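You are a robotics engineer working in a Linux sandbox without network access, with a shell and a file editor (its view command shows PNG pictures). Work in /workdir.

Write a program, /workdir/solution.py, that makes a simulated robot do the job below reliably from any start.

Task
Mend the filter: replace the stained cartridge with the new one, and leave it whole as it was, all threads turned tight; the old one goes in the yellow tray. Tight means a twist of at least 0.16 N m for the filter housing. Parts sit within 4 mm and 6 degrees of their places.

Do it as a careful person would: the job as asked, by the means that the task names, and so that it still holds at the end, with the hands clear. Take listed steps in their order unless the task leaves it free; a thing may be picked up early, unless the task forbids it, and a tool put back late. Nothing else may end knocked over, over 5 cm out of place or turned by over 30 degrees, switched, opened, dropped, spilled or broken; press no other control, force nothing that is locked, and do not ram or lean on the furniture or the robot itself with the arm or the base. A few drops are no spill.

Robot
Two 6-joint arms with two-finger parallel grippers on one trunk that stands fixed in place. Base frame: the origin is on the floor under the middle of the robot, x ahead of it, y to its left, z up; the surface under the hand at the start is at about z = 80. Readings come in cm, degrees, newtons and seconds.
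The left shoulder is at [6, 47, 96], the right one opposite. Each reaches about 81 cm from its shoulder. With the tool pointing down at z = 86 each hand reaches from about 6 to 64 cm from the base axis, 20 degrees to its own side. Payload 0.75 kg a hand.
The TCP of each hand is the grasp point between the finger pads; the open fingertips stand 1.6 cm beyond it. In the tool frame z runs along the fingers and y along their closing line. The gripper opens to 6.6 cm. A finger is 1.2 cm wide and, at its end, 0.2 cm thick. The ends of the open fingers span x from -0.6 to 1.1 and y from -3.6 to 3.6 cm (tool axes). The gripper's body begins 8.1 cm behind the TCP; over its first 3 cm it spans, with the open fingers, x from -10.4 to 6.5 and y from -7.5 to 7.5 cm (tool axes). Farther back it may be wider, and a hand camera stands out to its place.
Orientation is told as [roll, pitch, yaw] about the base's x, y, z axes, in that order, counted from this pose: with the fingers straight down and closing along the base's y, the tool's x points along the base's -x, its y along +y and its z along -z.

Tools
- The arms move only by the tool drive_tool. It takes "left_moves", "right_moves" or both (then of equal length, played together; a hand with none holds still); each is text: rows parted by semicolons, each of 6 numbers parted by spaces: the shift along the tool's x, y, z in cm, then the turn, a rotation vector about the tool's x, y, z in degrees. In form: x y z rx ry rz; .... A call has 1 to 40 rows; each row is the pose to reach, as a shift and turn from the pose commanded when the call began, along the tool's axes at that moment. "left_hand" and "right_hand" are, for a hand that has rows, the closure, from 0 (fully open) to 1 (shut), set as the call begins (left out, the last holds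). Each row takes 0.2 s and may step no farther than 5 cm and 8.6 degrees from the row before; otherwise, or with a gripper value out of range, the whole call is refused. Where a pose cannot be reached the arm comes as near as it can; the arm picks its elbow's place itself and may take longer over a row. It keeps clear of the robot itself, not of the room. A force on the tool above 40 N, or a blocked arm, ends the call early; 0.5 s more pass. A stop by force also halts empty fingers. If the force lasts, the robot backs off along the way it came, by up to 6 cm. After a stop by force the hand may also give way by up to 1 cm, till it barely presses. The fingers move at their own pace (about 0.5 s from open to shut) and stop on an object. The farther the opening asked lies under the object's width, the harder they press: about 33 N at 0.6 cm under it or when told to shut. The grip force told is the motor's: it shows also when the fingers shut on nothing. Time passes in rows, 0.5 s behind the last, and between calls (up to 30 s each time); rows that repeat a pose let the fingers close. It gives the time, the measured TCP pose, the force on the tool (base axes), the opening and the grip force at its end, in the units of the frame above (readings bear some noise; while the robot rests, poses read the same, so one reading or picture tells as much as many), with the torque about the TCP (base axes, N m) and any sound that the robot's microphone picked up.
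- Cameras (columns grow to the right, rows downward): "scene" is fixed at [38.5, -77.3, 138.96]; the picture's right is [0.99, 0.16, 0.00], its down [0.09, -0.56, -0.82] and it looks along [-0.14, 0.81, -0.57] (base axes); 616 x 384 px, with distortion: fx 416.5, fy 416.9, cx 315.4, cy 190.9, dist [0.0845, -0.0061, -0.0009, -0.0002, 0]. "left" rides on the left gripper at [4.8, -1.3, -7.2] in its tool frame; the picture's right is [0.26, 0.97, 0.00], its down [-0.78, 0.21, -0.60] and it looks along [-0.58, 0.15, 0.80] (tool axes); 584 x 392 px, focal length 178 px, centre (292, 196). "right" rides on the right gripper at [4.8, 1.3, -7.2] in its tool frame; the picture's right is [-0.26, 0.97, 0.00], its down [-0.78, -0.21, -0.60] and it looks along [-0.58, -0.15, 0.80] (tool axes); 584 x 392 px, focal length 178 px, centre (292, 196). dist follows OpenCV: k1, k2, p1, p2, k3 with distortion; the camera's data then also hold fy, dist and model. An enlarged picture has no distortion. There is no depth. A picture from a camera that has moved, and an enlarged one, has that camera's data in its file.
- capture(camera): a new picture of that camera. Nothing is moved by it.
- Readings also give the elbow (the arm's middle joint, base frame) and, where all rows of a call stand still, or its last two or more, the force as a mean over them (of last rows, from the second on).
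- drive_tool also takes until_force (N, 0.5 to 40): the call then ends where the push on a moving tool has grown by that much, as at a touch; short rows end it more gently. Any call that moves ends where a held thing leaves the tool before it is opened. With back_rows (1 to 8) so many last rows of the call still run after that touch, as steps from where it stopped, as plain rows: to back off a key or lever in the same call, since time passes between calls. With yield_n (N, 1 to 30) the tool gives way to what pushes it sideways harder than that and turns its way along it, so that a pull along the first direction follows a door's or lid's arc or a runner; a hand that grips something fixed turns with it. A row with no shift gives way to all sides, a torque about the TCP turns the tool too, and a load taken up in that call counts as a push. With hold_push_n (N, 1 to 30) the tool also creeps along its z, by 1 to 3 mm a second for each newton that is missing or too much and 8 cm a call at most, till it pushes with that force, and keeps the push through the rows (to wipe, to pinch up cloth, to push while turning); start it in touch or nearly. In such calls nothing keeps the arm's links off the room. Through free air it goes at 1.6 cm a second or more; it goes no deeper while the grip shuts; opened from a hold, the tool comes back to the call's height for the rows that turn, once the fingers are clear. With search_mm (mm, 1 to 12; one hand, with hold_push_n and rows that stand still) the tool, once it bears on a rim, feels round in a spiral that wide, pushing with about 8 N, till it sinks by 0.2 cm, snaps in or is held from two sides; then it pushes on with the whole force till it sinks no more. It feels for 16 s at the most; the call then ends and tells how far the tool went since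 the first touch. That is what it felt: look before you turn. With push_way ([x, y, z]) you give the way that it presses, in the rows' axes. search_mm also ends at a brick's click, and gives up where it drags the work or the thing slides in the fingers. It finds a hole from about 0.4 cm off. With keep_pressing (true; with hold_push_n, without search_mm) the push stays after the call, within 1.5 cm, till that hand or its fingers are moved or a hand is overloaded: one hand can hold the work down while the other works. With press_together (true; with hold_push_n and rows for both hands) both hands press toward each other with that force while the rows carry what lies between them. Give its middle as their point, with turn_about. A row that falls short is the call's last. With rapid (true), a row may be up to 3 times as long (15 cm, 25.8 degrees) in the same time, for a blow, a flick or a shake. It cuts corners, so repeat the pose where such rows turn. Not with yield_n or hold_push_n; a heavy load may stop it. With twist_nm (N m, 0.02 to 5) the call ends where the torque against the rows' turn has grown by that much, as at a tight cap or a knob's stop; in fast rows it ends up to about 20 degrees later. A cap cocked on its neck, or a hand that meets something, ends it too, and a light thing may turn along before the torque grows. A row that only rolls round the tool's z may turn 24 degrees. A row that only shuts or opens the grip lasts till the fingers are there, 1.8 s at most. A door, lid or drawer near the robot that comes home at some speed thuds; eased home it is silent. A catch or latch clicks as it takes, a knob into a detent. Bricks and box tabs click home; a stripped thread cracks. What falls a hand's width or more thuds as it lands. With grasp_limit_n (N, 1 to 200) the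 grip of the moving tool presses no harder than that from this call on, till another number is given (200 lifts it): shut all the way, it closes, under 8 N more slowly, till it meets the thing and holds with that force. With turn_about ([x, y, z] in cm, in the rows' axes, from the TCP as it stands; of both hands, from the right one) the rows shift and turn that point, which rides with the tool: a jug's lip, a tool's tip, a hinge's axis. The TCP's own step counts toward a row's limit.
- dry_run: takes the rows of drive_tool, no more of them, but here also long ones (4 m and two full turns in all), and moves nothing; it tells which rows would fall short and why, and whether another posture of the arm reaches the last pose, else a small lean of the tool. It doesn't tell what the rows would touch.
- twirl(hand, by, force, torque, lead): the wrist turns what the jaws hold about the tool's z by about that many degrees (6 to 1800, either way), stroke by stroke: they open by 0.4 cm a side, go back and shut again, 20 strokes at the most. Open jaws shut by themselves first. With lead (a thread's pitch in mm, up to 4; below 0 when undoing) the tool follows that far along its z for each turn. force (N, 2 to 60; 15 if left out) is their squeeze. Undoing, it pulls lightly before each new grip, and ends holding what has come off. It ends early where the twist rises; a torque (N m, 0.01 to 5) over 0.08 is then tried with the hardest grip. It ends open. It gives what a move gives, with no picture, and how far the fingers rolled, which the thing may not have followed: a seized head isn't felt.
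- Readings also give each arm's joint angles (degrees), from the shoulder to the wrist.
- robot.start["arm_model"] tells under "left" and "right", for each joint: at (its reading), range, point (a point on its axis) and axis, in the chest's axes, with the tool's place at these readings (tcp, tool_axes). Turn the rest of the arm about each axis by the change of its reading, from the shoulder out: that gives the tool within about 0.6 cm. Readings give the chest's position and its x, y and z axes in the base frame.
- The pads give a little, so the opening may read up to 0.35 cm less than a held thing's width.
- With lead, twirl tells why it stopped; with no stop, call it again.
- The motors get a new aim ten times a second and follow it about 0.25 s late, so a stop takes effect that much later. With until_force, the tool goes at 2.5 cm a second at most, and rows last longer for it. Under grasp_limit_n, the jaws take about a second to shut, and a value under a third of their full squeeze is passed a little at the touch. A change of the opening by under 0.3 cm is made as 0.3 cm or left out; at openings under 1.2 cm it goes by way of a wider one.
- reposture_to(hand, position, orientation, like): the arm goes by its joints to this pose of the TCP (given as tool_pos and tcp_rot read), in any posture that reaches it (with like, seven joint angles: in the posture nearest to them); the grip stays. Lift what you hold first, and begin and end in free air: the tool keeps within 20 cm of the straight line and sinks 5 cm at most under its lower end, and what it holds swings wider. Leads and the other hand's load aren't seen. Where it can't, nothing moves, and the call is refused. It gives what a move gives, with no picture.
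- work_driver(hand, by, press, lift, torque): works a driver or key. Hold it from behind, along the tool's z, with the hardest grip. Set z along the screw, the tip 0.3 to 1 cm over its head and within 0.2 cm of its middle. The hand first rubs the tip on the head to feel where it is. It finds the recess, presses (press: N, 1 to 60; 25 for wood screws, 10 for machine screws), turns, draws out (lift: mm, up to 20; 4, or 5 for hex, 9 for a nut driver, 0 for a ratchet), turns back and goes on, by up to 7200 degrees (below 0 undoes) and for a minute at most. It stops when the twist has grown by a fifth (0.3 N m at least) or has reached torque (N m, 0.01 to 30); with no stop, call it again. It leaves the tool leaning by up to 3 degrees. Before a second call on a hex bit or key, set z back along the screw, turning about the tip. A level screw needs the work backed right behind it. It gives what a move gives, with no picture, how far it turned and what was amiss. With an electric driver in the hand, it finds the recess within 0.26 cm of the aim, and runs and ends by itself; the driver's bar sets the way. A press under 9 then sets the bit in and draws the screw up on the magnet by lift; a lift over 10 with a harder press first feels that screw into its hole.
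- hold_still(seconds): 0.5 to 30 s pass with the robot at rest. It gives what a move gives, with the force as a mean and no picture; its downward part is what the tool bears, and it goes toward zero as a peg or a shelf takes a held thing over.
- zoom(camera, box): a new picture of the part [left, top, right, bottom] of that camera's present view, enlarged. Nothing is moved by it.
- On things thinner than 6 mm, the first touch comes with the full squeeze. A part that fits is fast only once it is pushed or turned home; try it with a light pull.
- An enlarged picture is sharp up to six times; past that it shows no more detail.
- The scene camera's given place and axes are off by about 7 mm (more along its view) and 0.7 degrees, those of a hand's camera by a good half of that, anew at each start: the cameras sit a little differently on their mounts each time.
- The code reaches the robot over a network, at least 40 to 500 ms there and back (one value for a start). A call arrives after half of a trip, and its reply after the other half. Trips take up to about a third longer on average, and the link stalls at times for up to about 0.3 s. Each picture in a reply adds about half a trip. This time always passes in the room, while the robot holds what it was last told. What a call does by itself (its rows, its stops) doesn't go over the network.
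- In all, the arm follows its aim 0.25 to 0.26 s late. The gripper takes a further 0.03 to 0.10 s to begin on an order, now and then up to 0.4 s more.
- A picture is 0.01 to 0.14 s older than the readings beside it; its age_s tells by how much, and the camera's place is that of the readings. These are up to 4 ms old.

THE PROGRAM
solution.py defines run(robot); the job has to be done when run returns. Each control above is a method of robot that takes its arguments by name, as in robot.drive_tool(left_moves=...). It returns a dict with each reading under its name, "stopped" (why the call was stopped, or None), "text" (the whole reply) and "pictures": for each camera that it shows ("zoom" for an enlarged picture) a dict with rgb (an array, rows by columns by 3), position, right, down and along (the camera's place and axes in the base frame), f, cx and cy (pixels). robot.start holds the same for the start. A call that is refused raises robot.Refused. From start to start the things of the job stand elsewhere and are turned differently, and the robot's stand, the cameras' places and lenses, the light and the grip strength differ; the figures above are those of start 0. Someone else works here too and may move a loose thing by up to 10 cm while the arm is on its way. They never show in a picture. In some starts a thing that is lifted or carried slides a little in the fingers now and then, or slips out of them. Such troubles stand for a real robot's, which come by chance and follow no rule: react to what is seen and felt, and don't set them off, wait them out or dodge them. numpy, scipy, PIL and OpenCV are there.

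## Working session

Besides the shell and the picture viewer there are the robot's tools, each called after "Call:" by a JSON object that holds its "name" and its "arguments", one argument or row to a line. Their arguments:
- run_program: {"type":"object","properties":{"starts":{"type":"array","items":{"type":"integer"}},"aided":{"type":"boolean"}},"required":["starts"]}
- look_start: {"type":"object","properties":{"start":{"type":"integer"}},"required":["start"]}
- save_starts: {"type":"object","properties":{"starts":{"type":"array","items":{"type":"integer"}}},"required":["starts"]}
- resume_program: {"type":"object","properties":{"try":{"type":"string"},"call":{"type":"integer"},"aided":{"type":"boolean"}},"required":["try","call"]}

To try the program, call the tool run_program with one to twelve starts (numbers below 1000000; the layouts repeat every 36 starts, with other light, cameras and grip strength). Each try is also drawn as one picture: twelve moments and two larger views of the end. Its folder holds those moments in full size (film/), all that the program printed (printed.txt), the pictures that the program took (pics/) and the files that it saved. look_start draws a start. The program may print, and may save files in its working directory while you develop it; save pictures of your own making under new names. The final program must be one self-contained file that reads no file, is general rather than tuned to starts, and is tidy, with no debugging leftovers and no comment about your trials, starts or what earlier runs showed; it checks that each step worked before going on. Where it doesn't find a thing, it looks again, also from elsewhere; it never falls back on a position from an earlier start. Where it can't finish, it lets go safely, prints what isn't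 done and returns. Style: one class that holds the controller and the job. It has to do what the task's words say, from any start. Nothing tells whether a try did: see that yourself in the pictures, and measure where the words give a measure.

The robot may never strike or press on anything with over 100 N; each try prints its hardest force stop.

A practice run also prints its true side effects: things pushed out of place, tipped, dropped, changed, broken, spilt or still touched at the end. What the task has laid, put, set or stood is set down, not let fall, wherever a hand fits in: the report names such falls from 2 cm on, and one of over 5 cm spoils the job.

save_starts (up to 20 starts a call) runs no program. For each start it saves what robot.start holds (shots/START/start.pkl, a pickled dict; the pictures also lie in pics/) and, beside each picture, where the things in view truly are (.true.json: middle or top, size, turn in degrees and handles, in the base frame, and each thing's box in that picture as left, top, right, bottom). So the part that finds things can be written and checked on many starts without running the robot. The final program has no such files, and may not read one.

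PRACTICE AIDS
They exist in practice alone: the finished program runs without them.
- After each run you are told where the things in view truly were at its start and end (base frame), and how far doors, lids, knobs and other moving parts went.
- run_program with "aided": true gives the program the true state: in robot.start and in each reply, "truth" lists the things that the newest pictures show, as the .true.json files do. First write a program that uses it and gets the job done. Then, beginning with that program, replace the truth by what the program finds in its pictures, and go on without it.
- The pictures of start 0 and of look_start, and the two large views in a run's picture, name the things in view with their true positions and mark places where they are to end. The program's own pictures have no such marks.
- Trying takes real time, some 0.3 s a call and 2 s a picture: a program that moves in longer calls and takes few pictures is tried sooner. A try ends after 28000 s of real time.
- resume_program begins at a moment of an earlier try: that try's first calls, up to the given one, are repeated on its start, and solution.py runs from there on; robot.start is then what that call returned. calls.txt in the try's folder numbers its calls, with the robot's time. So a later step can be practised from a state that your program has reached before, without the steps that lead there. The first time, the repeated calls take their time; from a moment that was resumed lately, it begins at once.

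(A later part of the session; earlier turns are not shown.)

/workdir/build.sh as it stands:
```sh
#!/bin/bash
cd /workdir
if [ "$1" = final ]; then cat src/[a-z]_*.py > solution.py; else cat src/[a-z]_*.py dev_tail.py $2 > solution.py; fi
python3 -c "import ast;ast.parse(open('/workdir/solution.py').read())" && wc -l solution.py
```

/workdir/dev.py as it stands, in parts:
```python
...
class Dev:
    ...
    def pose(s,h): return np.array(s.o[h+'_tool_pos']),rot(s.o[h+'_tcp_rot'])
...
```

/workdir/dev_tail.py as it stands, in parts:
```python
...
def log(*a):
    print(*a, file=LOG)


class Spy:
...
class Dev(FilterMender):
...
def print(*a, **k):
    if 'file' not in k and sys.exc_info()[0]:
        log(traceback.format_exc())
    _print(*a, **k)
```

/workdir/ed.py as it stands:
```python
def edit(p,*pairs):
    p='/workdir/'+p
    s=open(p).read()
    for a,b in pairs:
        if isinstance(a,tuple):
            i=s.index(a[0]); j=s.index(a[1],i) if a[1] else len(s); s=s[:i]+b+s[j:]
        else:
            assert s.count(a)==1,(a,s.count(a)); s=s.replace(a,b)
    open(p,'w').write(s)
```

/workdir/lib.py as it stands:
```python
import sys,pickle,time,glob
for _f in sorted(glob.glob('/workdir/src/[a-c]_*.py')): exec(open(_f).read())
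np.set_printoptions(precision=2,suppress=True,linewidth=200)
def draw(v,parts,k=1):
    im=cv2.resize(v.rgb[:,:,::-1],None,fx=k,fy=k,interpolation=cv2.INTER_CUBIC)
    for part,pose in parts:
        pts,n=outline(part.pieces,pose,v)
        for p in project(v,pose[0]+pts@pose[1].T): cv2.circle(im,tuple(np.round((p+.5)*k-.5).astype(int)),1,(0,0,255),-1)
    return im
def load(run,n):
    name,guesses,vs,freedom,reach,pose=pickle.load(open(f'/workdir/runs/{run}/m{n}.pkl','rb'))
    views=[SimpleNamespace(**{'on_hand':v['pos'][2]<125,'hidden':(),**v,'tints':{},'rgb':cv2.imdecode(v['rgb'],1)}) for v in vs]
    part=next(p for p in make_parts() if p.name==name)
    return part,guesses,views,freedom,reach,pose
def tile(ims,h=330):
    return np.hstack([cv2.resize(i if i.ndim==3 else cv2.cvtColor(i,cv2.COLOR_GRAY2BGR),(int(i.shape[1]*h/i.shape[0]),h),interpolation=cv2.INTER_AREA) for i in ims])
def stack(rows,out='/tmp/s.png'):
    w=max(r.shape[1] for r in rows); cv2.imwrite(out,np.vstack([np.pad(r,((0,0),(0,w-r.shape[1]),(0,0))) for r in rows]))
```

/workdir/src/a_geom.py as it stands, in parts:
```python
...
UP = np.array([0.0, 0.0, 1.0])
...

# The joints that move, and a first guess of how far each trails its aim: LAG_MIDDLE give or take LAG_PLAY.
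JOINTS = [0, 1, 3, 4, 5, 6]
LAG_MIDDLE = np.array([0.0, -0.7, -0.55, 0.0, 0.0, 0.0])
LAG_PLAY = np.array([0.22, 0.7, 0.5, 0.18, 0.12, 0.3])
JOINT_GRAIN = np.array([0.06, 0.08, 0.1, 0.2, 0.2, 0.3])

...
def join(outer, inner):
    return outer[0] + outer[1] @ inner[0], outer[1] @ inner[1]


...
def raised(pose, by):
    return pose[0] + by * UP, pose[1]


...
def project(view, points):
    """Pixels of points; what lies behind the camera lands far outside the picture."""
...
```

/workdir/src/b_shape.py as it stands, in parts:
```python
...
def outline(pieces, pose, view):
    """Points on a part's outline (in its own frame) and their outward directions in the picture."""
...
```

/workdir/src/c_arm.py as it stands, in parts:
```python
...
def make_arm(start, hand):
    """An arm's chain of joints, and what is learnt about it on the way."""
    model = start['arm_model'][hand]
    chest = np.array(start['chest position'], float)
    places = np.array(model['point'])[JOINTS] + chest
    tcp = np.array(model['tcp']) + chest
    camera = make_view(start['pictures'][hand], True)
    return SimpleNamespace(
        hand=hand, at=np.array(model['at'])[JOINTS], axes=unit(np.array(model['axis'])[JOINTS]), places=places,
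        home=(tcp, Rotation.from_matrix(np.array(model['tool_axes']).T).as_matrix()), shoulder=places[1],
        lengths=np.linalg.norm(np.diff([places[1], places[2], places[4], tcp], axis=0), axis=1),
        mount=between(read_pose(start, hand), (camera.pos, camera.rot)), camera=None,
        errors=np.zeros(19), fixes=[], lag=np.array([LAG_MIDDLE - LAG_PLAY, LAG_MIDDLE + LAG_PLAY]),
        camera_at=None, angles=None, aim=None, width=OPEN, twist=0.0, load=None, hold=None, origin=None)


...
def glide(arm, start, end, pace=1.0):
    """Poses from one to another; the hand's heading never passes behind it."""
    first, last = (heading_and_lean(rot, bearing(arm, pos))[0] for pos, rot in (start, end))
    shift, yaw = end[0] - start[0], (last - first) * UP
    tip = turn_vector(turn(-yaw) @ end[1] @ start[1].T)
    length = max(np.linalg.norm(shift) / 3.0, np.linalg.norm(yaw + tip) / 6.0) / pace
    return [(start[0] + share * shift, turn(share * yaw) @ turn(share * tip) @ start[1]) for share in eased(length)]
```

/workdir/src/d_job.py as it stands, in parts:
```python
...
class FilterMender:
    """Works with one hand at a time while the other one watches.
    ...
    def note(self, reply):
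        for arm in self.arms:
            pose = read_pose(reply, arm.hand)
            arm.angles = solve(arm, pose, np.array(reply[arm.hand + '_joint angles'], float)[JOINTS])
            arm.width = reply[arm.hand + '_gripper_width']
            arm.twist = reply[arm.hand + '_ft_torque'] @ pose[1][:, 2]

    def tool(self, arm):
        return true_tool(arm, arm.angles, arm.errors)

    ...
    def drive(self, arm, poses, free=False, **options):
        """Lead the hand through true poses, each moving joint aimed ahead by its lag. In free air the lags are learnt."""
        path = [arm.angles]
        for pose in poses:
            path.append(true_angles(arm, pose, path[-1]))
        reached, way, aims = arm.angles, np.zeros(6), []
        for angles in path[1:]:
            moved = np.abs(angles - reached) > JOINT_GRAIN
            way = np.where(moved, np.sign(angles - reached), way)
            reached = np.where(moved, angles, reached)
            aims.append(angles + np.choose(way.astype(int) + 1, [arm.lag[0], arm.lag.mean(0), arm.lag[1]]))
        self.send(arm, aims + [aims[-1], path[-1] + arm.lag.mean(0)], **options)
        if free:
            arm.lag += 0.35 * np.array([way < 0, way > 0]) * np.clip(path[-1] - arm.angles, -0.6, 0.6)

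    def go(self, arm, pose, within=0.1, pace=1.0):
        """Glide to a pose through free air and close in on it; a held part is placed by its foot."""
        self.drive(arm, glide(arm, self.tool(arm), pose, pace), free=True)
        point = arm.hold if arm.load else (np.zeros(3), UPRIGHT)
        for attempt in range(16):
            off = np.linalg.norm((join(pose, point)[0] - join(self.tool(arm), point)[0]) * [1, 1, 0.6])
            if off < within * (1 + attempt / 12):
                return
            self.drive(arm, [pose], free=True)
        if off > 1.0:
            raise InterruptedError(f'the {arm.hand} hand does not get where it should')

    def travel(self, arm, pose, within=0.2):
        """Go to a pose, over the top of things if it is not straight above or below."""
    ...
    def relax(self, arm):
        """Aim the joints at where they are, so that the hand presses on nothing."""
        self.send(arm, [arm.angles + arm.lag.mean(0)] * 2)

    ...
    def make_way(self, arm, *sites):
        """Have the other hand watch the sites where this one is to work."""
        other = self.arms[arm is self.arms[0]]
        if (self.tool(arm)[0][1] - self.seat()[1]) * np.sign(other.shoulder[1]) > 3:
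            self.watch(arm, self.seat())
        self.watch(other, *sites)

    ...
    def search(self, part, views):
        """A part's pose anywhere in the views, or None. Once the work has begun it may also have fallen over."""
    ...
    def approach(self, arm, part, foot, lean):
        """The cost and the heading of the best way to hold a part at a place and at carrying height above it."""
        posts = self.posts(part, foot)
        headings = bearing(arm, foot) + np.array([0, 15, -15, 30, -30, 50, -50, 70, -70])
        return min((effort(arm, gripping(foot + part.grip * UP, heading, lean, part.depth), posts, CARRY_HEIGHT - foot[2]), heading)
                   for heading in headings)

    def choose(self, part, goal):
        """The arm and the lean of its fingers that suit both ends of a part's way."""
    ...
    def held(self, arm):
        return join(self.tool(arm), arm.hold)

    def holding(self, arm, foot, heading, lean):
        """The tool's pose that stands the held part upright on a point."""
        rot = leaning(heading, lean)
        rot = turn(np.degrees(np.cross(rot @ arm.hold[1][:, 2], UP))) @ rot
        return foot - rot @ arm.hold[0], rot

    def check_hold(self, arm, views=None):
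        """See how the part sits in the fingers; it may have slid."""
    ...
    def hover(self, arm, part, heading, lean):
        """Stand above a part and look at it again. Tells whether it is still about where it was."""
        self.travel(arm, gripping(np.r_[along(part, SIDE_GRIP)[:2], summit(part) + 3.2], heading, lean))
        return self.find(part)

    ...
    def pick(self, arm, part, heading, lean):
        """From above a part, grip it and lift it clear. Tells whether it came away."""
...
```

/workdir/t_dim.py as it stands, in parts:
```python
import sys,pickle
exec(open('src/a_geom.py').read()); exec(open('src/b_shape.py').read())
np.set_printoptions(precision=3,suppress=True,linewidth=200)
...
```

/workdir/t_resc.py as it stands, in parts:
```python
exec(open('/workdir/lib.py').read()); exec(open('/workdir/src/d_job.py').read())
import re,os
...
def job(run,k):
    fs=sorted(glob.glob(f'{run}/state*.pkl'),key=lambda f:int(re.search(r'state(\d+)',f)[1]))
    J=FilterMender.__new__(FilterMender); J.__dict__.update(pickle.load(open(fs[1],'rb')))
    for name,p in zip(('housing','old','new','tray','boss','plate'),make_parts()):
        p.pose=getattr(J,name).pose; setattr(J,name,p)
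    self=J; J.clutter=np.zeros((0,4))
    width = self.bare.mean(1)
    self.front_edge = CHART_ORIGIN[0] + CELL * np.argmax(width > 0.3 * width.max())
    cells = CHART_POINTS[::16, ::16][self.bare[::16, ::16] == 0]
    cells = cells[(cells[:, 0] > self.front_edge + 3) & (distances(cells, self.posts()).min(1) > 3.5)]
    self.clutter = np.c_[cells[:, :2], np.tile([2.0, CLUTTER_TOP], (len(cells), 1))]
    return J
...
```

```bash
cd /workdir && cat > t_ins.py <<'EOF'
import re,glob,sys,numpy as np
np.set_printoptions(precision=2,suppress=True,linewidth=200)
f=lambda s:np.array([float(x) for x in s.replace(',',' ').split()])
for d in sorted(sum([glob.glob(f'runs/{r}_start*') for r in sys.argv[1:]],[])):
    L=open(d+'/log.txt').read().split('\n')
    for i,l in enumerate(L):
        if 'boss OK' in l:
            b=f(re.search(r'OK \[(.*?)\]',l)[1]); sh=re.search(r'\] \[([^\]]*)\] T',l)
            rest=L[i+1:i+40]; k=next((j for j,x in enumerate(rest) if 'jaws 0' in x),None)
            if k is None: continue
            c=[x for x in rest[:k] if 'new cartridge OK' in x]; e=[x for x in rest[k:] if 'new cartridge' in x]
            if not c or not e: continue
            ce,ct=f(re.search(r'OK \[(.*?)\]',c[-1])[1]),f(re.search(r'T \[(.*?)\]',c[-1])[1])
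            errs=np.array([f(re.search(r'err \[(.*?)\]',x)[1]) for x in rest[:k] if ' dr ' in x])
            ee=f(re.search(r'(?:OK|NONE) \[(.*?)\]',e[0])[1])
            print(d[5:].ljust(12),'after-boss',(ee-b)[:2],'z%.2f'%ee[2],sh[1] if sh else '','| side',np.hypot(*errs[:,:2].T),'end',errs[-1])
EOF
python3 t_ins.py 020 021 023 026
```

```text
020_start0   after-boss [ 0.06 -0.12] z84.26 0.07 1.   0.31 | side [0.12 0.07 0.08 0.05 0.04 0.07 0.05 0.11 0.12] end [ 0.11 -0.05  0.96]
020_start18  after-boss [ 0.04 -0.03] z84.11 0.6  0.47 0.52 | side [0.17 0.06 0.04 0.14 0.14 0.13 0.13 0.14 0.13] end [ 0.09 -0.1   1.03]
020_start4   after-boss [0. 0.] z84.03 0.03 0.66 0.32 | side [0.16 0.21 0.05 0.07 0.   0.06 0.04 0.08 0.11 0.13] end [ 0.1  -0.08  1.08]
021_start1   after-boss [-0.04 -0.07] z84.43 0.97 0.82 0.69 | side [0.06 0.12 0.08 0.1  0.09 0.11 0.13 0.14] end [ 0.03 -0.14  0.87]
021_start10  after-boss [ 0.06 -0.33] z84.28 0.23 0.95 0.68 | side [0.08 0.04 0.08 0.18 0.18 0.16 0.18 0.25 0.29] end [ 0.07 -0.28  1.03]
021_start3   after-boss [ 0.09 -0.16] z84.41 0.3  0.64 0.66 | side [0.05 0.17 0.06 0.09 0.12 0.11 0.11 0.11] end [-0.01 -0.11  1.02]
021_start5   after-boss [0.19 0.01] z84.34 0.16 0.79 0.65 | side [0.02 0.08 0.03 0.05 0.03 0.07 0.13 0.16 0.16] end [ 0.11 -0.11  1.07]
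021_start6   after-boss [-0.01 -0.09] z84.39 0.99 0.68 0.59 | side [0.03 0.1  0.13 0.19 0.18 0.15 0.15 0.14 0.15] end [-0.1  -0.11  1.1 ]
021_start7   after-boss [-0.06 -0.12] z84.11 0.3  0.81 0.66 | side [0.11 0.09 0.09 0.09 0.1  0.06 0.1  0.12 0.13] end [ 0.02 -0.13  0.96]
021_start8   after-boss [ 0.02 -0.17] z84.30 0.18 0.75 0.65 | side [0.12 0.12 0.08 0.13 0.15 0.13 0.23 0.29] end [ 0.06 -0.28  0.83]
021_start9   after-boss [ 0.01 -0.09] z84.25 0.91 0.68 0.68 | side [0.02 0.09 0.05 0.04 0.09 0.06 0.07 0.1  0.12] end [ 0.06 -0.1   1.05]
023_start1   after-boss [ 0.06 -0.09] z84.14 0.85 0.88 0.7  | side [0.1  0.07 0.08 0.04 0.06 0.04 0.05 0.01 0.1 ] end [ 0.07 -0.07  0.89]
023_start12  after-boss [ 0.12 -0.08] z84.21 0.01 0.68 0.55 | side [0.08 0.09 0.07 0.05 0.07 0.08 0.12 0.15 0.2 ] end [ 0.18 -0.08  0.88]
023_start16  after-boss [ 0.09 -0.25] z84.21 0.14 1.   0.55 | side [0.03 0.04 0.08 0.14 0.16 0.13 0.16 0.2  0.28] end [ 0.11 -0.26  0.99]
023_start23  after-boss [ 0.   -0.07] z84.19 0.   0.82 0.64 | side [0.04 0.04 0.08 0.09 0.04 0.1  0.08 0.12 0.12] end [ 0.04 -0.11  0.94]
023_start24  after-boss [ 0.05 -0.02] z84.17 0.61 0.71 0.68 | side [0.02 0.05 0.02 0.02 0.01 0.01 0.1  0.14 0.15] end [ 0.14 -0.05  1.14]
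023_start30  after-boss [ 0.02 -0.07] z84.16 0.86 0.81 0.5  | side [0.04 0.16 0.09 0.09 0.1  0.09 0.11 0.12] end [-0.05 -0.11  0.87]
023_start33  after-boss [ 0.05 -0.07] z84.14 1.   0.68 0.7  | side [0.09 0.07 0.06 0.09 0.02 0.07 0.04 0.05 0.05] end [ 0.   -0.05  0.98]
026_start20  after-boss [-0.48 -0.86] z84.41 0.81 0.64 0.46 | side [0.25 0.64 2.69 1.86 1.73 1.73 1.67 1.71 1.71] end [-1.2  -1.22  0.97]
```

```bash
cd /workdir && cat t_m.py; python3 t_m.py 026_start20:58 026_start20:59 | tail -5
```

```text
exec(open('/workdir/lib.py').read())
rows=[]
for a in sys.argv[1:]:
    run,n=a.split(':'); part,guesses,views,freedom,reach,pose=load(run,n)
    fits=[fit_part(part,g,views,freedom or (part.freedom if upright(g) else [1.5,1.5,.7,6,6,15]),reach) for g in guesses]; p,sh=max(fits,key=lambda f:sum(f[1]))
    print(a,part.name,p[0],np.degrees(p[1][:2,2]),np.round(sh,2))
    rows.append(tile([draw(v,[(part,p)]) for v in views[:3]]+[np.clip(tint(v,part.colour)*128+64,0,255).astype(np.uint8) for v in views[:2]],260))
stack(rows)
026_start20:58 boss [41.32  5.37 83.  ] [0. 0.] [0.81 0.64 0.46]
026_start20:59 new cartridge [41.22  5.55 86.34] [-0.4  -0.65] [0.22 0.78 0.54]
```

View /tmp/s.png

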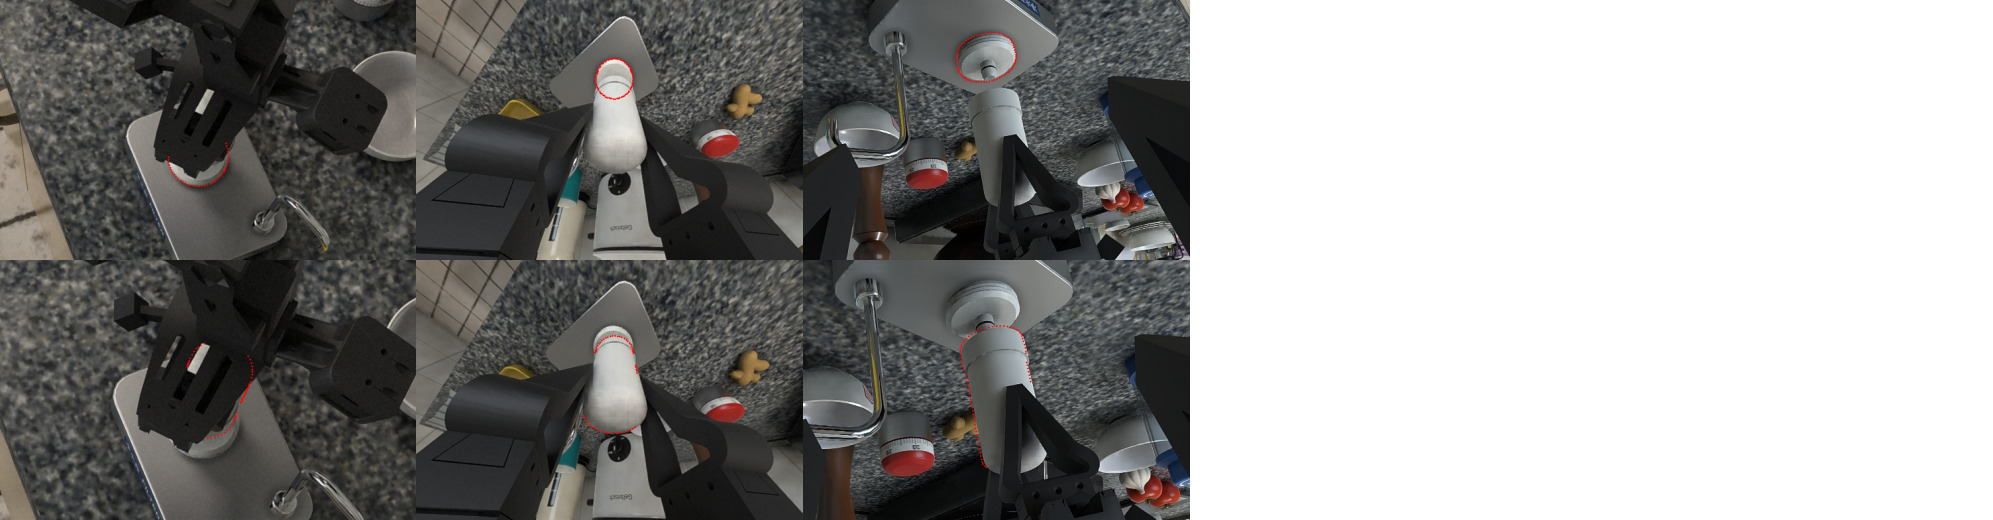

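```bash
cd /workdir && ls runs/026_start20/state6* && cat > x_ins.py <<'EOF'


def resumed(robot, path):
    job = Dev.__new__(Dev)
    job.__dict__.update(pickle.load(open(path, 'rb')))
    job.robot = Spy(robot)
    job.robot.last = robot.start if 'clock' in robot.start else {'clock': 0}
    job.note(job.robot.hold_still(seconds=0.5))
    return job


def run(robot):
    global SAVE
    SAVE = False
    job = resumed(robot, '/workdir/runs/026_start20/state611.pkl')
    try:
        part, goal = job.new, job.cartridge_seat
        arm, lean = job.choose(part, goal)
        heading = job.approach(arm, part, part.pose[0], lean)[1]
        job.make_way(arm, part.pose[0], goal(arm, None))
        job.hover(arm, part, heading, lean); job.pick(arm, part, heading, lean)
        foot = goal(arm, None); heading = job.approach(arm, part, foot, lean)[1]
        job.travel(arm, job.holding(arm, foot + 4 * UP, heading, lean))
        tests = [(0, 0)] + [(r * np.cos(a), r * np.sin(a)) for r in (0.2, 0.3, 0.45) for a in np.radians(range(0, 360, 60))] + [(0, 0)]
        for off in tests:
            job.go(arm, job.holding(arm, foot + 4 * UP, heading, lean), within=0.2)
            job.check_hold(arm)
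            T = job.robot.truth; b = T['water filter base']; yaw = np.radians(b['yaw'])
            boss = np.array(b['centre'][:2]) - 3.75 * np.array([np.cos(yaw), np.sin(yaw)])
            bias = job.held(arm)[0][:2] - T['cartridge']['centre'][:2]
            foot = np.r_[boss + bias, 84.2]
            aim = foot + [*off, 0]
            job.go(arm, job.holding(arm, aim + 2.2 * UP, heading, lean), within=0.08)
            pos, rot = job.holding(arm, aim, heading, lean); tr = []
            for height in np.arange(job.tool(arm)[0][2] - pos[2] - 0.35, -1.3, -0.35):
                FilterMender.drive(job, arm, [(pos + (height + 0.15) * UP, rot), (pos + height * UP, rot)])
                tr.append(job.held(arm)[0] - foot)
                if job.tool(arm)[0][2] - pos[2] - height > 0.8 or np.hypot(*(tr[-1][:2] - off)) > 1.0: break
            tr = np.array(tr)
            log('## off', np.round(off, 2), 'boss', boss, 'bias', bias, '\n##   x', tr[:, 0], '\n##   y', tr[:, 1], '\n##   z', tr[:, 2])
            job.relax(arm)
            job.drive(arm, glide(arm, job.tool(arm), raised(job.tool(arm), 2.5), 0.3), free=True)
    except Exception:
        log(traceback.format_exc()); print(traceback.format_exc()[-600:])
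EOF
./build.sh dev x_ins.py
```

```text
runs/026_start20/state611.pkl
1530 solution.py
```

Call:
{"name": "resume_program", "arguments": {
  "try": "026_start20",
  "call": 611,
  "aided": true
}}

```text
start 20: the program ran to its end; ended at 1629 s after 380 calls; force stops 3, the hardest at 43 N; side effects: wf candle is still touched; picture: runs/027_start20/film.png
truly, at the start (base frame, cm): cartridge middle [35.5, 17.6, 84.6], turned 17.0 degrees; filter housing middle [41.5, 5.0, 90.0], turned -90.0 degrees; stained cartridge middle [41.5, 5.0, 88.8], turned -90.0 degrees; scrap top [40.0, -17.5, 80.4], turned -88.0 degrees; water filter base middle [41.5, 1.2, 87.0], turned -90.0 degrees; yellow tray middle [40.0, -17.5, 81.1], turned -88.0 degrees; dial middle [60.0, 14.0, 84.8], turned to 0.0 degrees (shut 0.0, open 355.0); ginger root middle [58.5, 22.0, 81.1], turned -10.0 degrees; kitchen timer middle [60.0, 14.0, 81.7], turned -100.0 degrees; small rice bowl middle [48.2, 44.0, 82.8], turned -100.0 degrees; pepper mill's head middle [70.0, 10.0, 94.7], turned to 0.0 degrees (shut 0.0, open 360.0); small sauce bowl middle [59.5, 3.0, 82.5], turned -120.0 degrees; induction plate heat dial middle [61.4, 39.0, 83.7], turned to 210.0 degrees (shut 210.0, open 0.0); pepper mill middle [70.0, 10.0, 86.1], turned -90.0 degrees; rice cooker heat dial middle [64.3, -8.8, 85.2], turned to 210.0 degrees (shut 210.0, open 0.0); mug middle [59.0, -26.0, 84.7], turned -120.0 degrees
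truly, at the end (base frame, cm): cartridge middle [41.5, 5.2, 92.4], turned -38.0 degrees; filter housing middle [38.5, 30.5, 87.0], turned -155.0 degrees; stained cartridge middle [39.9, -17.2, 85.0], turned -123.0 degrees; scrap top [40.0, -17.5, 80.4], turned -88.0 degrees; water filter base middle [41.4, 1.3, 87.0], turned -90.0 degrees; small sauce bowl middle [59.6, 3.0, 82.5], turned -121.0 degrees; yellow tray middle [40.0, -17.5, 81.1], turned -88.0 degrees; dial middle [63.1, 15.6, 84.8], turned to 1.0 degrees (shut 0.0, open 355.0); kitchen timer middle [63.1, 15.6, 81.7], turned -128.0 degrees; ginger root middle [58.5, 22.0, 81.1], turned -10.0 degrees; rice cooker heat dial middle [64.3, -8.8, 85.2], turned to 210.0 degrees (shut 210.0, open 0.0); pepper mill's head middle [70.0, 10.0, 94.7], turned to 0.0 degrees (shut 0.0, open 360.0); pepper mill middle [70.0, 10.0, 86.1], turned -90.0 degrees; mug middle [59.0, -26.0, 84.7], turned -120.0 degrees; rice cooker lid middle [77.3, -10.2, 101.5], turned -96.0 degrees; rice cooker middle [77.3, -10.2, 89.5], turned -96.0 degrees
truly, parts that move: dial turns from 0 (shut) to 355 (open) degrees: 0 at the start, 0 to 4 on the way, 1 at the end; pepper mill's head turns from 0 (shut) to 360 (open) degrees: 0 at the start, 0 to 0 on the way, 0 at the end; induction plate heat dial turns from 210 (shut) to 0 (open) degrees: 210 at the start, 210 to 210 on the way, 210 at the end; rice cooker heat dial turns from 210 (shut) to 0 (open) degrees: 210 at the start, 210 to 210 on the way, 210 at the end; kettle switch turns from 0 (shut) to 14 (open) degrees: 0 at the start, 0 to 0 on the way, 0 at the end; kettle lid turns from 0 (shut) to 82 (open) degrees: -0 at the start, -0 to -0 on the way, -0 at the end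; left pan cupboard door turns from 0 (shut) to 108 (open) degrees: 0 at the start, 0 to 0 on the way, 0 at the end; right pan cupboard door turns from 0 (shut) to 108 (open) degrees: 0 at the start, 0 to 0 on the way, 0 at the end
```

```bash
cd /workdir && grep -E "##|!!" runs/027_start20/log.txt | sed 's/## *//; s/  */ /g' | paste - - - - | cut -c1-260
```

```text
off [0 0] boss [41.33 5.05] bias [-0.09 0.19] 	x [0.11 0.04 0.02 0.45 0.06 0.27 0.14 0.27] 	y [-0.04 0.1 -0.2 0.03 -0.27 -0.21 -0.25 -0.19] 	z [1.78 1.65 1.51 1.35 1.15 0.82 0.13 0.15]
off [0.2 0. ] boss [41.33 5.05] bias [-0.43 0.57] 	x [0.06 2.05] 	y [-0.11 1.53] 	z [1.88 1.54]
off [0.1 0.17] boss [41.33 5.05] bias [-0.16 0.24] 	x [-0.01 0.06 0.16 0.29 0.2 0.15 0.22 0.25 0.27] 	y [ 0.32 0.35 0.3 -0.05 0. -0.06 -0.1 -0.13 -0.16] 	z [1.81 1.42 1.37 1.33 1.15 0.13 0.07 0.05 0.04]
off [-0.1 0.17] boss [41.33 5.05] bias [-0.27 0.34] 	x [-0.03 0.04 0.11 0.12 0.14 0.16 0.11 0.2 0.17] 	y [ 0.25 0.14 0.01 -0. -0.03 -0.05 -0.11 -0.07 -0.17] 	z [1.69 1.58 1.18 1.11 0.55 0.45 0.08 0.06 0.03]
off [-0.2 0. ] boss [41.33 5.05] bias [-0.16 0.25] 	x [-0.08 -0.1 -2.18] 	y [ 0.06 0.03 -1.62] 	z [1.81 1.51 0.88]
off [-0.1 -0.17] boss [41.33 5.05] bias [-0.07 0.21] 	x [ 0.02 0.01 -0.02 0.03 0.08 0.15 0.13 0.15 0.17] 	y [-0.2 -0.23 -0.12 -0.05 -0.18 -0.14 -0.18 -0.19 -0.25] 	z [1.61 1.41 1.11 0.8 0.59 0.09 0.09 0.05 0.1 ]
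off [ 0.1 -0.17] boss [41.33 5.05] bias [-0.25 0.42] 	x [0.35 0.09 0.23 0.22 0.31 0.33 0.42 0.34 0.46] 	y [ 0.05 -0.16 -0.16 -0.35 -0.24 -0.48 -0.43 -0.51 -0.46] 	z [1.64 1.51 1.15 1.06 0.99 0.52 0.29 0.11 0.11]
off [0.3 0. ] boss [41.33 5.05] bias [-0.31 0.53] 	x [0.21 0.39 0.32 0.3 0.31 0.3 0.24 0.38 0.39] 	y [-0.04 -0.13 -0.16 -0.23 -0.19 -0.18 -0.17 -0.26 -0.42] 	z [1.88 1.68 1.14 0.88 0.82 0.53 0.03 0.05 0.01]
off [0.15 0.26] boss [41.33 5.05] bias [-0.27 0.24] 	x [0.24 0.14 0.19 0.17 0.23 0.18 0.22 0.3 0.37] 	y [ 0.23 0.31 0.12 0.1 0.07 0.1 0.07 -0.01 -0.1 ] 	z [1.88 1.33 1.11 0.8 0.69 0.18 0.08 0.02 0.04]
off [-0.15 0.26] boss [41.33 5.05] bias [-0.23 0.39] 	x [-0.24 -0.04 -0.13 0. 0.15 -0.01] 	y [ 0.28 0.4 0.08 0.1 0.09 -0.21] 	z [1.89 1.59 1.41 1.29 1.26 1.13]
off [-0.3 0. ] boss [41.33 5.05] bias [-0.1 0.21] 	x [-0.37 -2.09] 	y [ 0.08 -1.43] 	z [1.84 1.33]
off [-0.15 -0.26] boss [41.4 5.05] bias [-0.1 0.16] 	x [-0.08 -0.26 0.06 0.1 0.09 0.12 0.08 0.1 0.15] 	y [-0.22 -0.39 -0.23 -0.22 -0.33 -0.16 -0.21 -0.22 -0.26] 	z [1.9 1.5 1.26 1.17 1.05 0.24 0.09 0.09 0.08]
off [ 0.15 -0.26] boss [41.4 5.05] bias [-0.3 0.51] 	x [0.14 0.32 0.19 0.09 0.63 0.3 ] 	y [-0.21 -0.26 -0.26 -0.5 -0.34 -0.67] 	z [1.96 1.57 1.32 1.36 1.28 1.12]
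off [0.45 0. ] boss [41.4 5.05] bias [-0.36 0.51] 	x [0.48 0.65 0.42 0.41 0.56 0.41 0.45 0.43 0.45] 	y [-0.02 -0.08 -0.07 -0.18 -0.28 -0.26 -0.3 -0.32 -0.37] 	z [1.96 1.62 1.28 1.09 1.11 0.32 0.25 0.02 0.03]
off [0.23 0.39] boss [41.4 5.05] bias [-0.41 0.38] 	x [0.31 0.28 0.49 0.27 0.38 0.22 0.25 0.26 0.33] 	y [ 0.43 0.23 0.25 0.04 0. -0.04 -0.02 -0.02 -0.09] 	z [1.93 1.67 1.7 1.23 1.25 0.44 0.28 0.24 0.26]
off [-0.22 0.39] boss [41.4 5.05] bias [-0.25 0.24] 	x [-0.19 -0.15 -0.09 -0. -0.08] 	y [ 0.36 0.32 0.23 0.19 -0.07] 	z [1.85 1.57 1.44 1.31 1.33]
off [-0.45 0. ] boss [41.4 5.05] bias [-0.22 0.29] 	x [-0.36 -0.4 -0.13 -0.21 -0.03 -0.04 -0.06 -0.01 0.07] 	y [ 0.06 -0.16 0.09 -0.22 -0.03 -0.03 -0.04 -0.11 -0.18] 	z [1.67 1.61 1.36 1.42 0.74 0.47 0.2 0.13 0.11]
off [-0.23 -0.39] boss [41.4 5.05] bias [-0.17 0.35] 	x [-0.04 -1.81] 	y [-0.43 -1.63] 	z [1.93 1.55]
off [ 0.23 -0.39] boss [41.4 5.05] bias [-0.21 0.23] 	x [0.28 0.2 0.33 0.35 0.35 0.34 0.35 0.41] 	y [-0.37 -0.29 -0.38 -0.44 -0.22 -0.4 -0.37 -0.45] 	z [1.87 1.47 1.48 1.39 0.51 0.48 0.25 0.24]
off [0 0] boss [41.4 5.05] bias [-0.39 0.65] 	x [-0.08 0.03 0.08 0.18 0.21 0.37] 	y [ 0. -0.06 -0.15 -0.2 -0.33 -0.31] 	z [1.98 1.59 1.43 1.3 1.1 1.1 ]
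```

```bash
cd /workdir && sed -i "s/'| side',np.hypot(\*errs\[:,:2\].T),'end',errs\[-1\])/'| z',errs[:,2]) /; s/sh\[1\] if sh else '',//" t_ins.py && python3 t_ins.py 021 023 026 | cut -c1-150; grep -n "fix l" runs/027_start20/log.txt | tail -12 | cut -c1-100; grep "new cartridge OK" runs/027_start20/log.txt | tail -22 | cut -c1-150
```

```text
021_start1   after-boss [-0.04 -0.07] z84.43 | z [ 0.11  0.03  0.15 -0.04  0.07  0.18  0.52  0.87]
021_start10  after-boss [ 0.06 -0.33] z84.28 | z [-0.18 -0.1   0.17 -0.    0.3   0.33  0.35  0.69  1.03]
021_start3   after-boss [ 0.09 -0.16] z84.41 | z [-0.04  0.19 -0.03 -0.08  0.21  0.33  0.67  1.02]
021_start5   after-boss [0.19 0.01] z84.34 | z [ 0.07 -0.12  0.2  -0.05 -0.04  0.05  0.39  0.73  1.07]
021_start6   after-boss [-0.01 -0.09] z84.39 | z [-0.07  0.03  0.03  0.09 -0.12  0.08  0.42  0.76  1.1 ]
021_start7   after-boss [-0.06 -0.12] z84.11 | z [ 0.07  0.1   0.19  0.24  0.13 -0.06  0.27  0.61  0.96]
021_start8   after-boss [ 0.02 -0.17] z84.30 | z [0.08 0.15 0.26 0.08 0.08 0.17 0.52 0.83]
021_start9   after-boss [ 0.01 -0.09] z84.25 | z [-0.42  0.01 -0.19  0.04 -0.02  0.01  0.36  0.7   1.05]
023_start1   after-boss [ 0.06 -0.09] z84.14 | z [-0.19 -0.19 -0.1  -0.17  0.1  -0.08  0.22  0.58  0.89]
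023_start12  after-boss [ 0.12 -0.08] z84.21 | z [-0.04  0.1  -0.08 -0.04  0.04 -0.16  0.19  0.53  0.88]
023_start16  after-boss [ 0.09 -0.25] z84.21 | z [-0.33 -0.11  0.13  0.17 -0.07  0.06  0.38  0.67  0.99]
023_start23  after-boss [ 0.   -0.07] z84.19 | z [-0.05 -0.02  0.19  0.29  0.17  0.08  0.26  0.6   0.94]
023_start24  after-boss [ 0.05 -0.02] z84.17 | z [-0.23 -0.11 -0.1  -0.12 -0.06  0.21  0.43  0.78  1.14]
023_start30  after-boss [ 0.02 -0.07] z84.16 | z [-0.08 -0.06  0.   -0.01  0.08  0.17  0.51  0.87]
023_start33  after-boss [ 0.05 -0.07] z84.14 | z [-0.05 -0.12 -0.29 -0.14  0.02  0.01  0.29  0.63  0.98]
026_start20  after-boss [-0.48 -0.86] z84.41 | z [-0.07 -0.03 -0.24  0.27  0.27  0.32  0.36  0.64  0.97]
82:[188 t1338]   fix l [ 0.05  0.06 -0.04] [ 0.1  -0.1  -0.03] sp 0.02
90:[205 t1364]   fix l [0.01 0.04 0.01] [ 0.09  0.05 -0.05] sp 0.02
98:[223 t1390]   fix l [ 0.05  0.09 -0.01] [ 0.03 -0.06 -0.06] sp 0.02
106:[236 t1410]   fix l [ 0.04  0.06 -0.02] [ 0.1  -0.02 -0.03] sp 0.02
114:[255 t1438]   fix l [ 0.02  0.06 -0.  ] [ 0.08  0.03 -0.04] sp 0.02
122:[268 t1458]   fix l [0.06 0.03 0.04] [ 0.08  0.02 -0.04] sp 0.02
130:[284 t1482]   fix l [0.02 0.04 0.  ] [ 0.    0.08 -0.04] sp 0.02
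138:[300 t1507]   fix l [ 0.04  0.03 -0.  ] [ 0.    0.09 -0.11] sp 0.02
146:[313 t1525]   fix l [0.04 0.02 0.  ] [ 0.01 -0.05 -0.02] sp 0.01
154:[333 t1557]   fix l [0.04 0.05 0.  ] [ 0.03  0.07 -0.03] sp 0.01
162:[350 t1582]   fix l [0.07 0.06 0.  ] [ 0.16  0.05 -0.06] sp 0.02
170:[366 t1606]   fix l [ 0.04  0.06 -0.01] [ 0.18 -0.01 -0.02] sp 0.02
[11 t1071] m1 new cartridge OK [46.36 25.05 79.96] ax [ 0. -0.] [0.87 1.   0.82] T [46.4, 24.9] z80.0 yaw-11.0 tilt0
[24 t1092] m2 new cartridge OK [45.95 25.12 83.45] ax [0.33 0.19] [0.55 0.86 0.74] T [46.0, 25.0] z83.5 yaw-17.0 tilt0
[34 t1107] m3 new cartridge OK [41.31  5.19 88.15] ax [-0.38  0.14] [0.25 0.86 0.82] T [41.4, 5.0] z88.1 yaw-38.0 tilt0
[52 t1133] m4 new cartridge OK [40.87  5.77 88.31] ax [ 3.13 -3.76] [0.22 0.75 0.79] T [41.3, 5.2] z88.0 yaw-38.0 tilt5
[63 t1149] m5 new cartridge OK [41.04  5.74 88.1 ] ax [ 0.05 -0.74] [0.26 0.8  0.73] T [41.2, 5.5] z88.1 yaw-38.0 tilt1
[86 t1183] m6 new cartridge OK [41.13  5.64 88.17] ax [ 1.19 -2.02] [0.28 0.8  0.79] T [41.4, 5.3] z88.1 yaw-38.0 tilt2
[108 t1215] m7 new cartridge OK [41.14  5.55 88.09] ax [ 0.21 -0.23] [0.17 0.8  0.77] T [41.3, 5.3] z88.1 yaw-38.0 tilt0
[123 t1237] m8 new cartridge OK [41.23  5.31 88.14] ax [-0.01 -0.1 ] [0.09 0.8  0.71] T [41.3, 5.1] z88.2 yaw-38.0 tilt0
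[147 t1273] m9 new cartridge OK [41.15  5.62 88.28] ax [ 1.54 -2.57] [0.14 0.78 0.79] T [41.4, 5.2] z88.2 yaw-38.0 tilt3
[170 t1309] m10 new cartridge OK [40.99  5.93 88.25] ax [ 2.23 -4.03] [0.18 0.86 0.76] T [41.3, 5.4] z88.1 yaw-39.0 tilt5
[189 t1338] m11 new cartridge OK [40.93  5.74 88.39] ax [ 1.43 -0.81] [0.33 0.81 0.85] T [41.2, 5.5] z88.3 yaw-39.0 tilt2
[206 t1364] m12 new cartridge OK [40.97  5.59 88.14] ax [ 1.45 -1.09] [0.39 0.76 0.76] T [41.2, 5.2] z88.0 yaw-38.0 tilt2
[224 t1390] m13 new cartridge OK [41.1   5.41 88.2 ] ax [ 0.   -0.53] [0.14 0.79 0.77] T [41.2, 5.2] z88.2 yaw-39.0 tilt1
[237 t1410] m14 new cartridge OK [41.3   5.16 88.3 ] ax [-0.02 -0.09] [0.17 0.73 0.79] T [41.4, 5.0] z88.3 yaw-39.0 tilt0
[256 t1438] m15 new cartridge OK [41.1   5.61 88.24] ax [ 2.13 -3.4 ] [0.16 0.79 0.8 ] T [41.4, 5.1] z88.1 yaw-38.0 tilt4
[269 t1458] m16 new cartridge OK [40.84  6.01 88.26] ax [ 3.14 -4.61] [0.47 0.74 0.83] T [41.2, 5.5] z88.1 yaw-39.0 tilt6
[285 t1482] m17 new cartridge OK [40.79  5.88 88.31] ax [ 2.22 -2.47] [0.4  0.7  0.79] T [41.2, 5.5] z88.0 yaw-39.0 tilt3
[301 t1507] m18 new cartridge OK [41.05  5.44 88.22] ax [ 0.98 -0.98] [0.23 0.66 0.77] T [41.3, 5.2] z88.1 yaw-39.0 tilt1
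[314 t1525] m19 new cartridge OK [41.08  5.49 88.2 ] ax [ 1.13 -1.19] [0.24 0.69 0.76] T [41.3, 5.2] z88.1 yaw-38.0 tilt1
[334 t1557] m20 new cartridge OK [41.13  5.55 88.21] ax [ 0.88 -1.41] [0.25 0.67 0.78] T [41.3, 5.2] z88.2 yaw-38.0 tilt2
[351 t1582] m21 new cartridge OK [41.29  5.43 88.23] ax [ 0.69 -0.84] [0.3  0.64 0.79] T [41.5, 5.2] z88.2 yaw-38.0 tilt1
[367 t1606] m22 new cartridge OK [40.91  5.85 88.24] ax [ 4.12 -5.74] [0.37 0.74 0.8 ] T [41.3, 5.2] z87.9 yaw-38.0 tilt7
```

```bash
cd /workdir && cat > /tmp/z.py <<'EOF'
exec(open('/workdir/lib.py').read())
rows=[]
for run,n in (('026_start20',58),):
    part,guesses,views,freedom,reach,pose=load(run,n)
    ims=[]
    for v in views:
        c=project(v,pose[0]+1.5*UP); h=3.8*v.f[0]/np.linalg.norm(pose[0]-v.pos)
        M=np.array([[250/h,0,250-c[0]*250/h],[0,250/h,250-c[1]*250/h]])
        im=cv2.warpAffine(v.rgb[:,:,::-1],M,(500,500),flags=cv2.INTER_CUBIC)
        pts,nn=outline(part.pieces,pose,v)
        for p in np.r_[project(v,pose[0]+pts@pose[1].T),project(v,pose[0]+np.outer([1.2,2,2.8],UP))]: cv2.circle(im,tuple(np.round(M@np.r_[p,1]).astype(int)),1,(0,0,255),-1)
        ims.append(im); print(v.rgb.shape,v.f,v.pos)
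    rows.append(np.hstack(ims))
stack(rows)
EOF
python3 /tmp/z.py
```

```text
(385, 616, 3) [1632.6 1632.6] [ 19.94 -17.13 176.5 ]
(392, 584, 3) [178.4 178.4] [ 36.41   8.43 100.95]
(392, 584, 3) [568.5 568.5] [ 24.78 -17.64 104.84]
```

View /tmp/s.png

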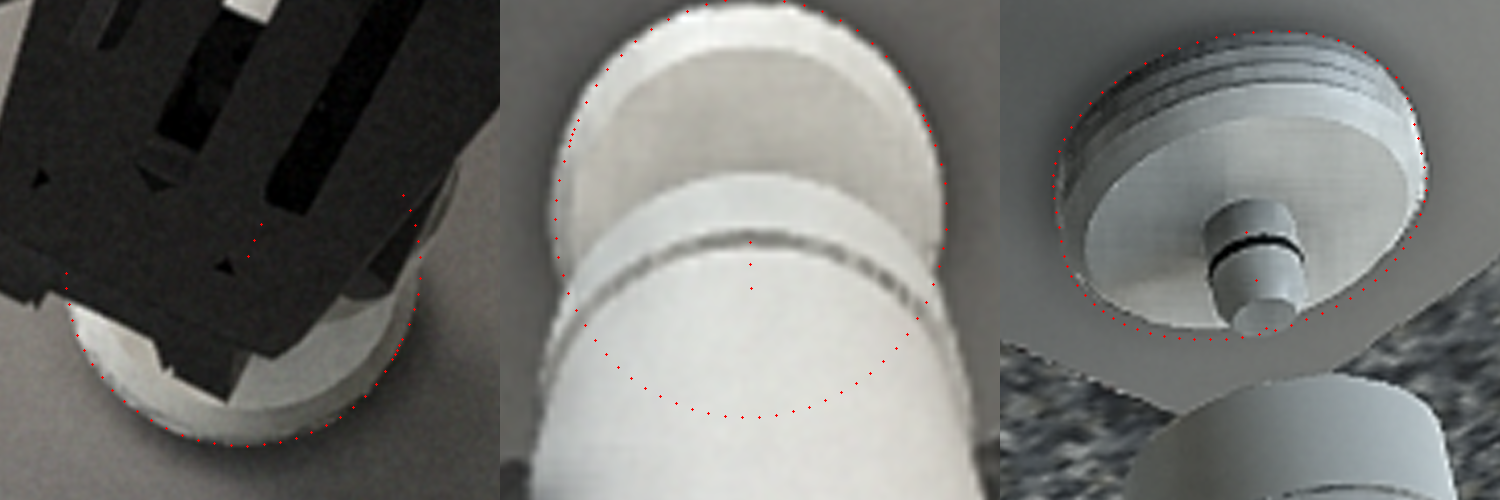

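```bash
cd /workdir && cat > /tmp/z.py <<'EOF'
exec(open('/workdir/lib.py').read())
import re
print('prior mid',LAG_MIDDLE,'play',LAG_PLAY)
for run in ['026_start20']+sorted(g[5:] for g in glob.glob('runs/023_start*')):
    fs=sorted(glob.glob(f'runs/{run}/state*.pkl'),key=lambda f:int(re.search(r'state(\d+)',f)[1]))
    for f in (fs[::2]+fs[-1:] if run[:3]=='026' else fs[-2:-1]):
        s=pickle.load(open(f,'rb'))
        print(f[5:].ljust(26),' '.join('%s mid %s play %s'%(a.hand[0],a.lag.mean(0),(a.lag[1]-a.lag[0])/2) for a in s['arms'][:1 if run[:3]=='026' else 2]).replace('  ',' '))
EOF
python3 /tmp/z.py
```

```text
prior mid [ 0.   -0.7  -0.55  0.    0.    0.  ] play [0.22 0.7  0.5  0.18 0.12 0.3 ]
026_start20/state31.pkl    l mid [ 0.03 -0.63 -0.56 0.06 -0.04 0.01] play [0.24 0.43 0.43 0.13 0.05 0.3 ]
026_start20/state151.pkl   l mid [-0.02 -1.26 -0.57 -0.03 -0.24 -0.04] play [0.23 0.72 0.34 0.22 0.09 0.29]
026_start20/state212.pkl   l mid [-0.06 -0.94 -0.67 -0.24 0.06 -0.05] play [0.3 0.62 0.57 0.3 0.21 0.43]
026_start20/state326.pkl   l mid [-0.04 -1.68 -0.4 -0.11 -0.14 0.02] play [3.69 0.4 0.42 1.74 0.55 0.56]
026_start20/state409.pkl   l mid [-0.06 -1.21 -0.42 -0.  -0.18 -0.08] play [3.34 0.7 0.49 1.49 0.44 0.36]
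026_start20/state464.pkl   l mid [-0.16 0.7  0.44 -0.63 0.01 -0.09] play [5.31 1.69 2.14 3.26 0.8 1.32]
026_start20/state490.pkl   l mid [ 0.03 0.77 0.4 -0.58 -0.18 0.04] play [5.36 2.04 2.4 3.73 1.16 1.31]
026_start20/state579.pkl   l mid [-0.06 -0.03 -0.19 0.21 -0.02 -0.36] play [4.91 0.7 0.49 2.59 0.95 0.4 ]
026_start20/state611.pkl   l mid [ 0.11 -0.14 -0.05 0.06 0.06 -0.04] play [4.99 0.75 0.56 2.22 0.8 0.22]
023_start1/state247.pkl    l mid [-0.05 -1.32 -0.72 0.1 -0.07 -0.08] play [0.29 0.93 0.47 0.18 0.19 0.33] r mid [-0.05 -0.82 -0.58 0.16 0.02 -0.18] play [0.29 0.46 0.53 0.11 0.15 0.37]
023_start12/state288.pkl   l mid [-0.11 -0.41 0.09 -0.03 -0.23 -0.05] play [0.32 0.79 0.41 0.6 0.15 0.37] r mid [-0.04 -0.7 -0.62 0.08 0.02 -0.07] play [0.26 0.39 0.51 0.22 0.16 0.24]
023_start16/state273.pkl   l mid [-0.02 -1.35 -0.81 0.09 -0.14 0.02] play [0.24 0.8 0.77 0.35 0.47 0.38] r mid [ 0.01 -0.87 -0.75 0.07 0.06 0.07] play [0.24 0.49 0.51 0.24 0.07 0.29]
023_start23/state276.pkl   l mid [ 0.03 -1.37 -0.59 -0.08 -0.01 0.1 ] play [0.26 0.8 0.46 0.2 0.03 0.28] r mid [ 0.02 -0.91 -0.74 0.09 0.02 0.03] play [0.37 0.56 0.53 0.31 0.27 0.29]
023_start24/state305.pkl   l mid [-0.04 -1.22 -0.65 -0.01 -0.03 -0.11] play [0.33 0.74 0.54 0.4 0.16 0.42] r mid [ 0.1 -0.61 -0.67 -0.13 -0.09 0.14] play [ 0.19 0.37 0.6 -0.  0.22 0.19]
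023_start3/state308.pkl    l mid [ 0.81 0.03 -0.68 0.74 -0.73 0.36] play [3.14 0.81 1.06 2.42 1.46 2.64] r mid [ 0.12 -0.8 -0.47 -0.22 -0.2  0.17] play [0.32 0.39 0.46 0.02 0.02 0.09]
023_start30/state268.pkl   l mid [-0.02 -1.04 -1.  0.02 0.07 -0. ] play [0.37 0.76 0.28 0.17 0.05 0.32] r mid [ 0.03 -0.69 -0.53 -0.01 -0.07 0.03] play [0.28 0.45 0.44 0.14 0.23 0.32]
023_start33/state259.pkl   l mid [-0.06 -1.22 -0.6  0.04 0.08 -0.07] play [0.32 0.59 0.5 0.13 0.35 0.27] r mid [-0.04 -1.01 -0.61 0.09 -0.01 -0.14] play [0.19 0.62 0.39 0.12 0.02 0.15]
```

```bash
cd /workdir && cat > /tmp/e.py <<'EOF'
import sys; sys.path.insert(0,'/workdir')
from ed import edit
edit('src/a_geom.py',
(("# The joints that move, and a first","JOINT_GRAIN"),'''# The joints that move, a first guess of how far each trails its aim going down and going up, and its doubt.
JOINTS = [0, 1, 3, 4, 5, 6]
LAG = np.array([[-0.24, -1.5, -1.1, -0.16, -0.14, -0.3], [0.24, -0.2, -0.1, 0.16, 0.14, 0.3]])
LAG_DOUBT = np.array([0.17, 0.8, 0.6, 0.2, 0.2, 0.2])
'''))
edit('src/c_arm.py',("lag=np.array([LAG_MIDDLE - LAG_PLAY, LAG_MIDDLE + LAG_PLAY])","lag=LAG"))
edit('src/d_job.py',
("""        if free:
            arm.lag += 0.35 * np.array([way < 0, way > 0]) * np.clip(path[-1] - arm.angles, -0.6, 0.6)
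""","""        if free:
            lag = arm.lag + 0.35 * np.array([way < 0, way > 0]) * np.clip(path[-1] - arm.angles, -0.6, 0.6)
            arm.lag = np.clip(lag, LAG - LAG_DOUBT, LAG + LAG_DOUBT)
"""),
("""                return
            self.drive(arm, [pose], free=True)
        if off > 1.0:
            raise InterruptedError(f'the {arm.hand} hand does not get where it should')
""","""                return
            if attempt > 3 and off > 1.2:
                raise InterruptedError(f'the {arm.hand} hand does not get where it should')
            self.drive(arm, [pose], free=True)
"""))
edit('x_ins.py',("    try:\n        part","    for a in job.arms: a.lag = LAG\n    try:\n        part"),
("            bias = job.held(arm)[0][:2] - T['cartridge']['centre'][:2]\n","            h = job.held(arm); bias = (h[0] + 4.6 * h[1][:, 2])[:2] - T['cartridge']['centre'][:2]\n"),
("3.75 *","3.8 *"),
("for r in (0.2, 0.3, 0.45) for a in np.radians(range(0, 360, 60))]","for r in (0.2, 0.35, 0.5) for a in np.radians(range(40, 400, 90))]"))
EOF
python3 /tmp/e.py; ./build.sh dev x_ins.py
```

```text
1532 solution.py
```

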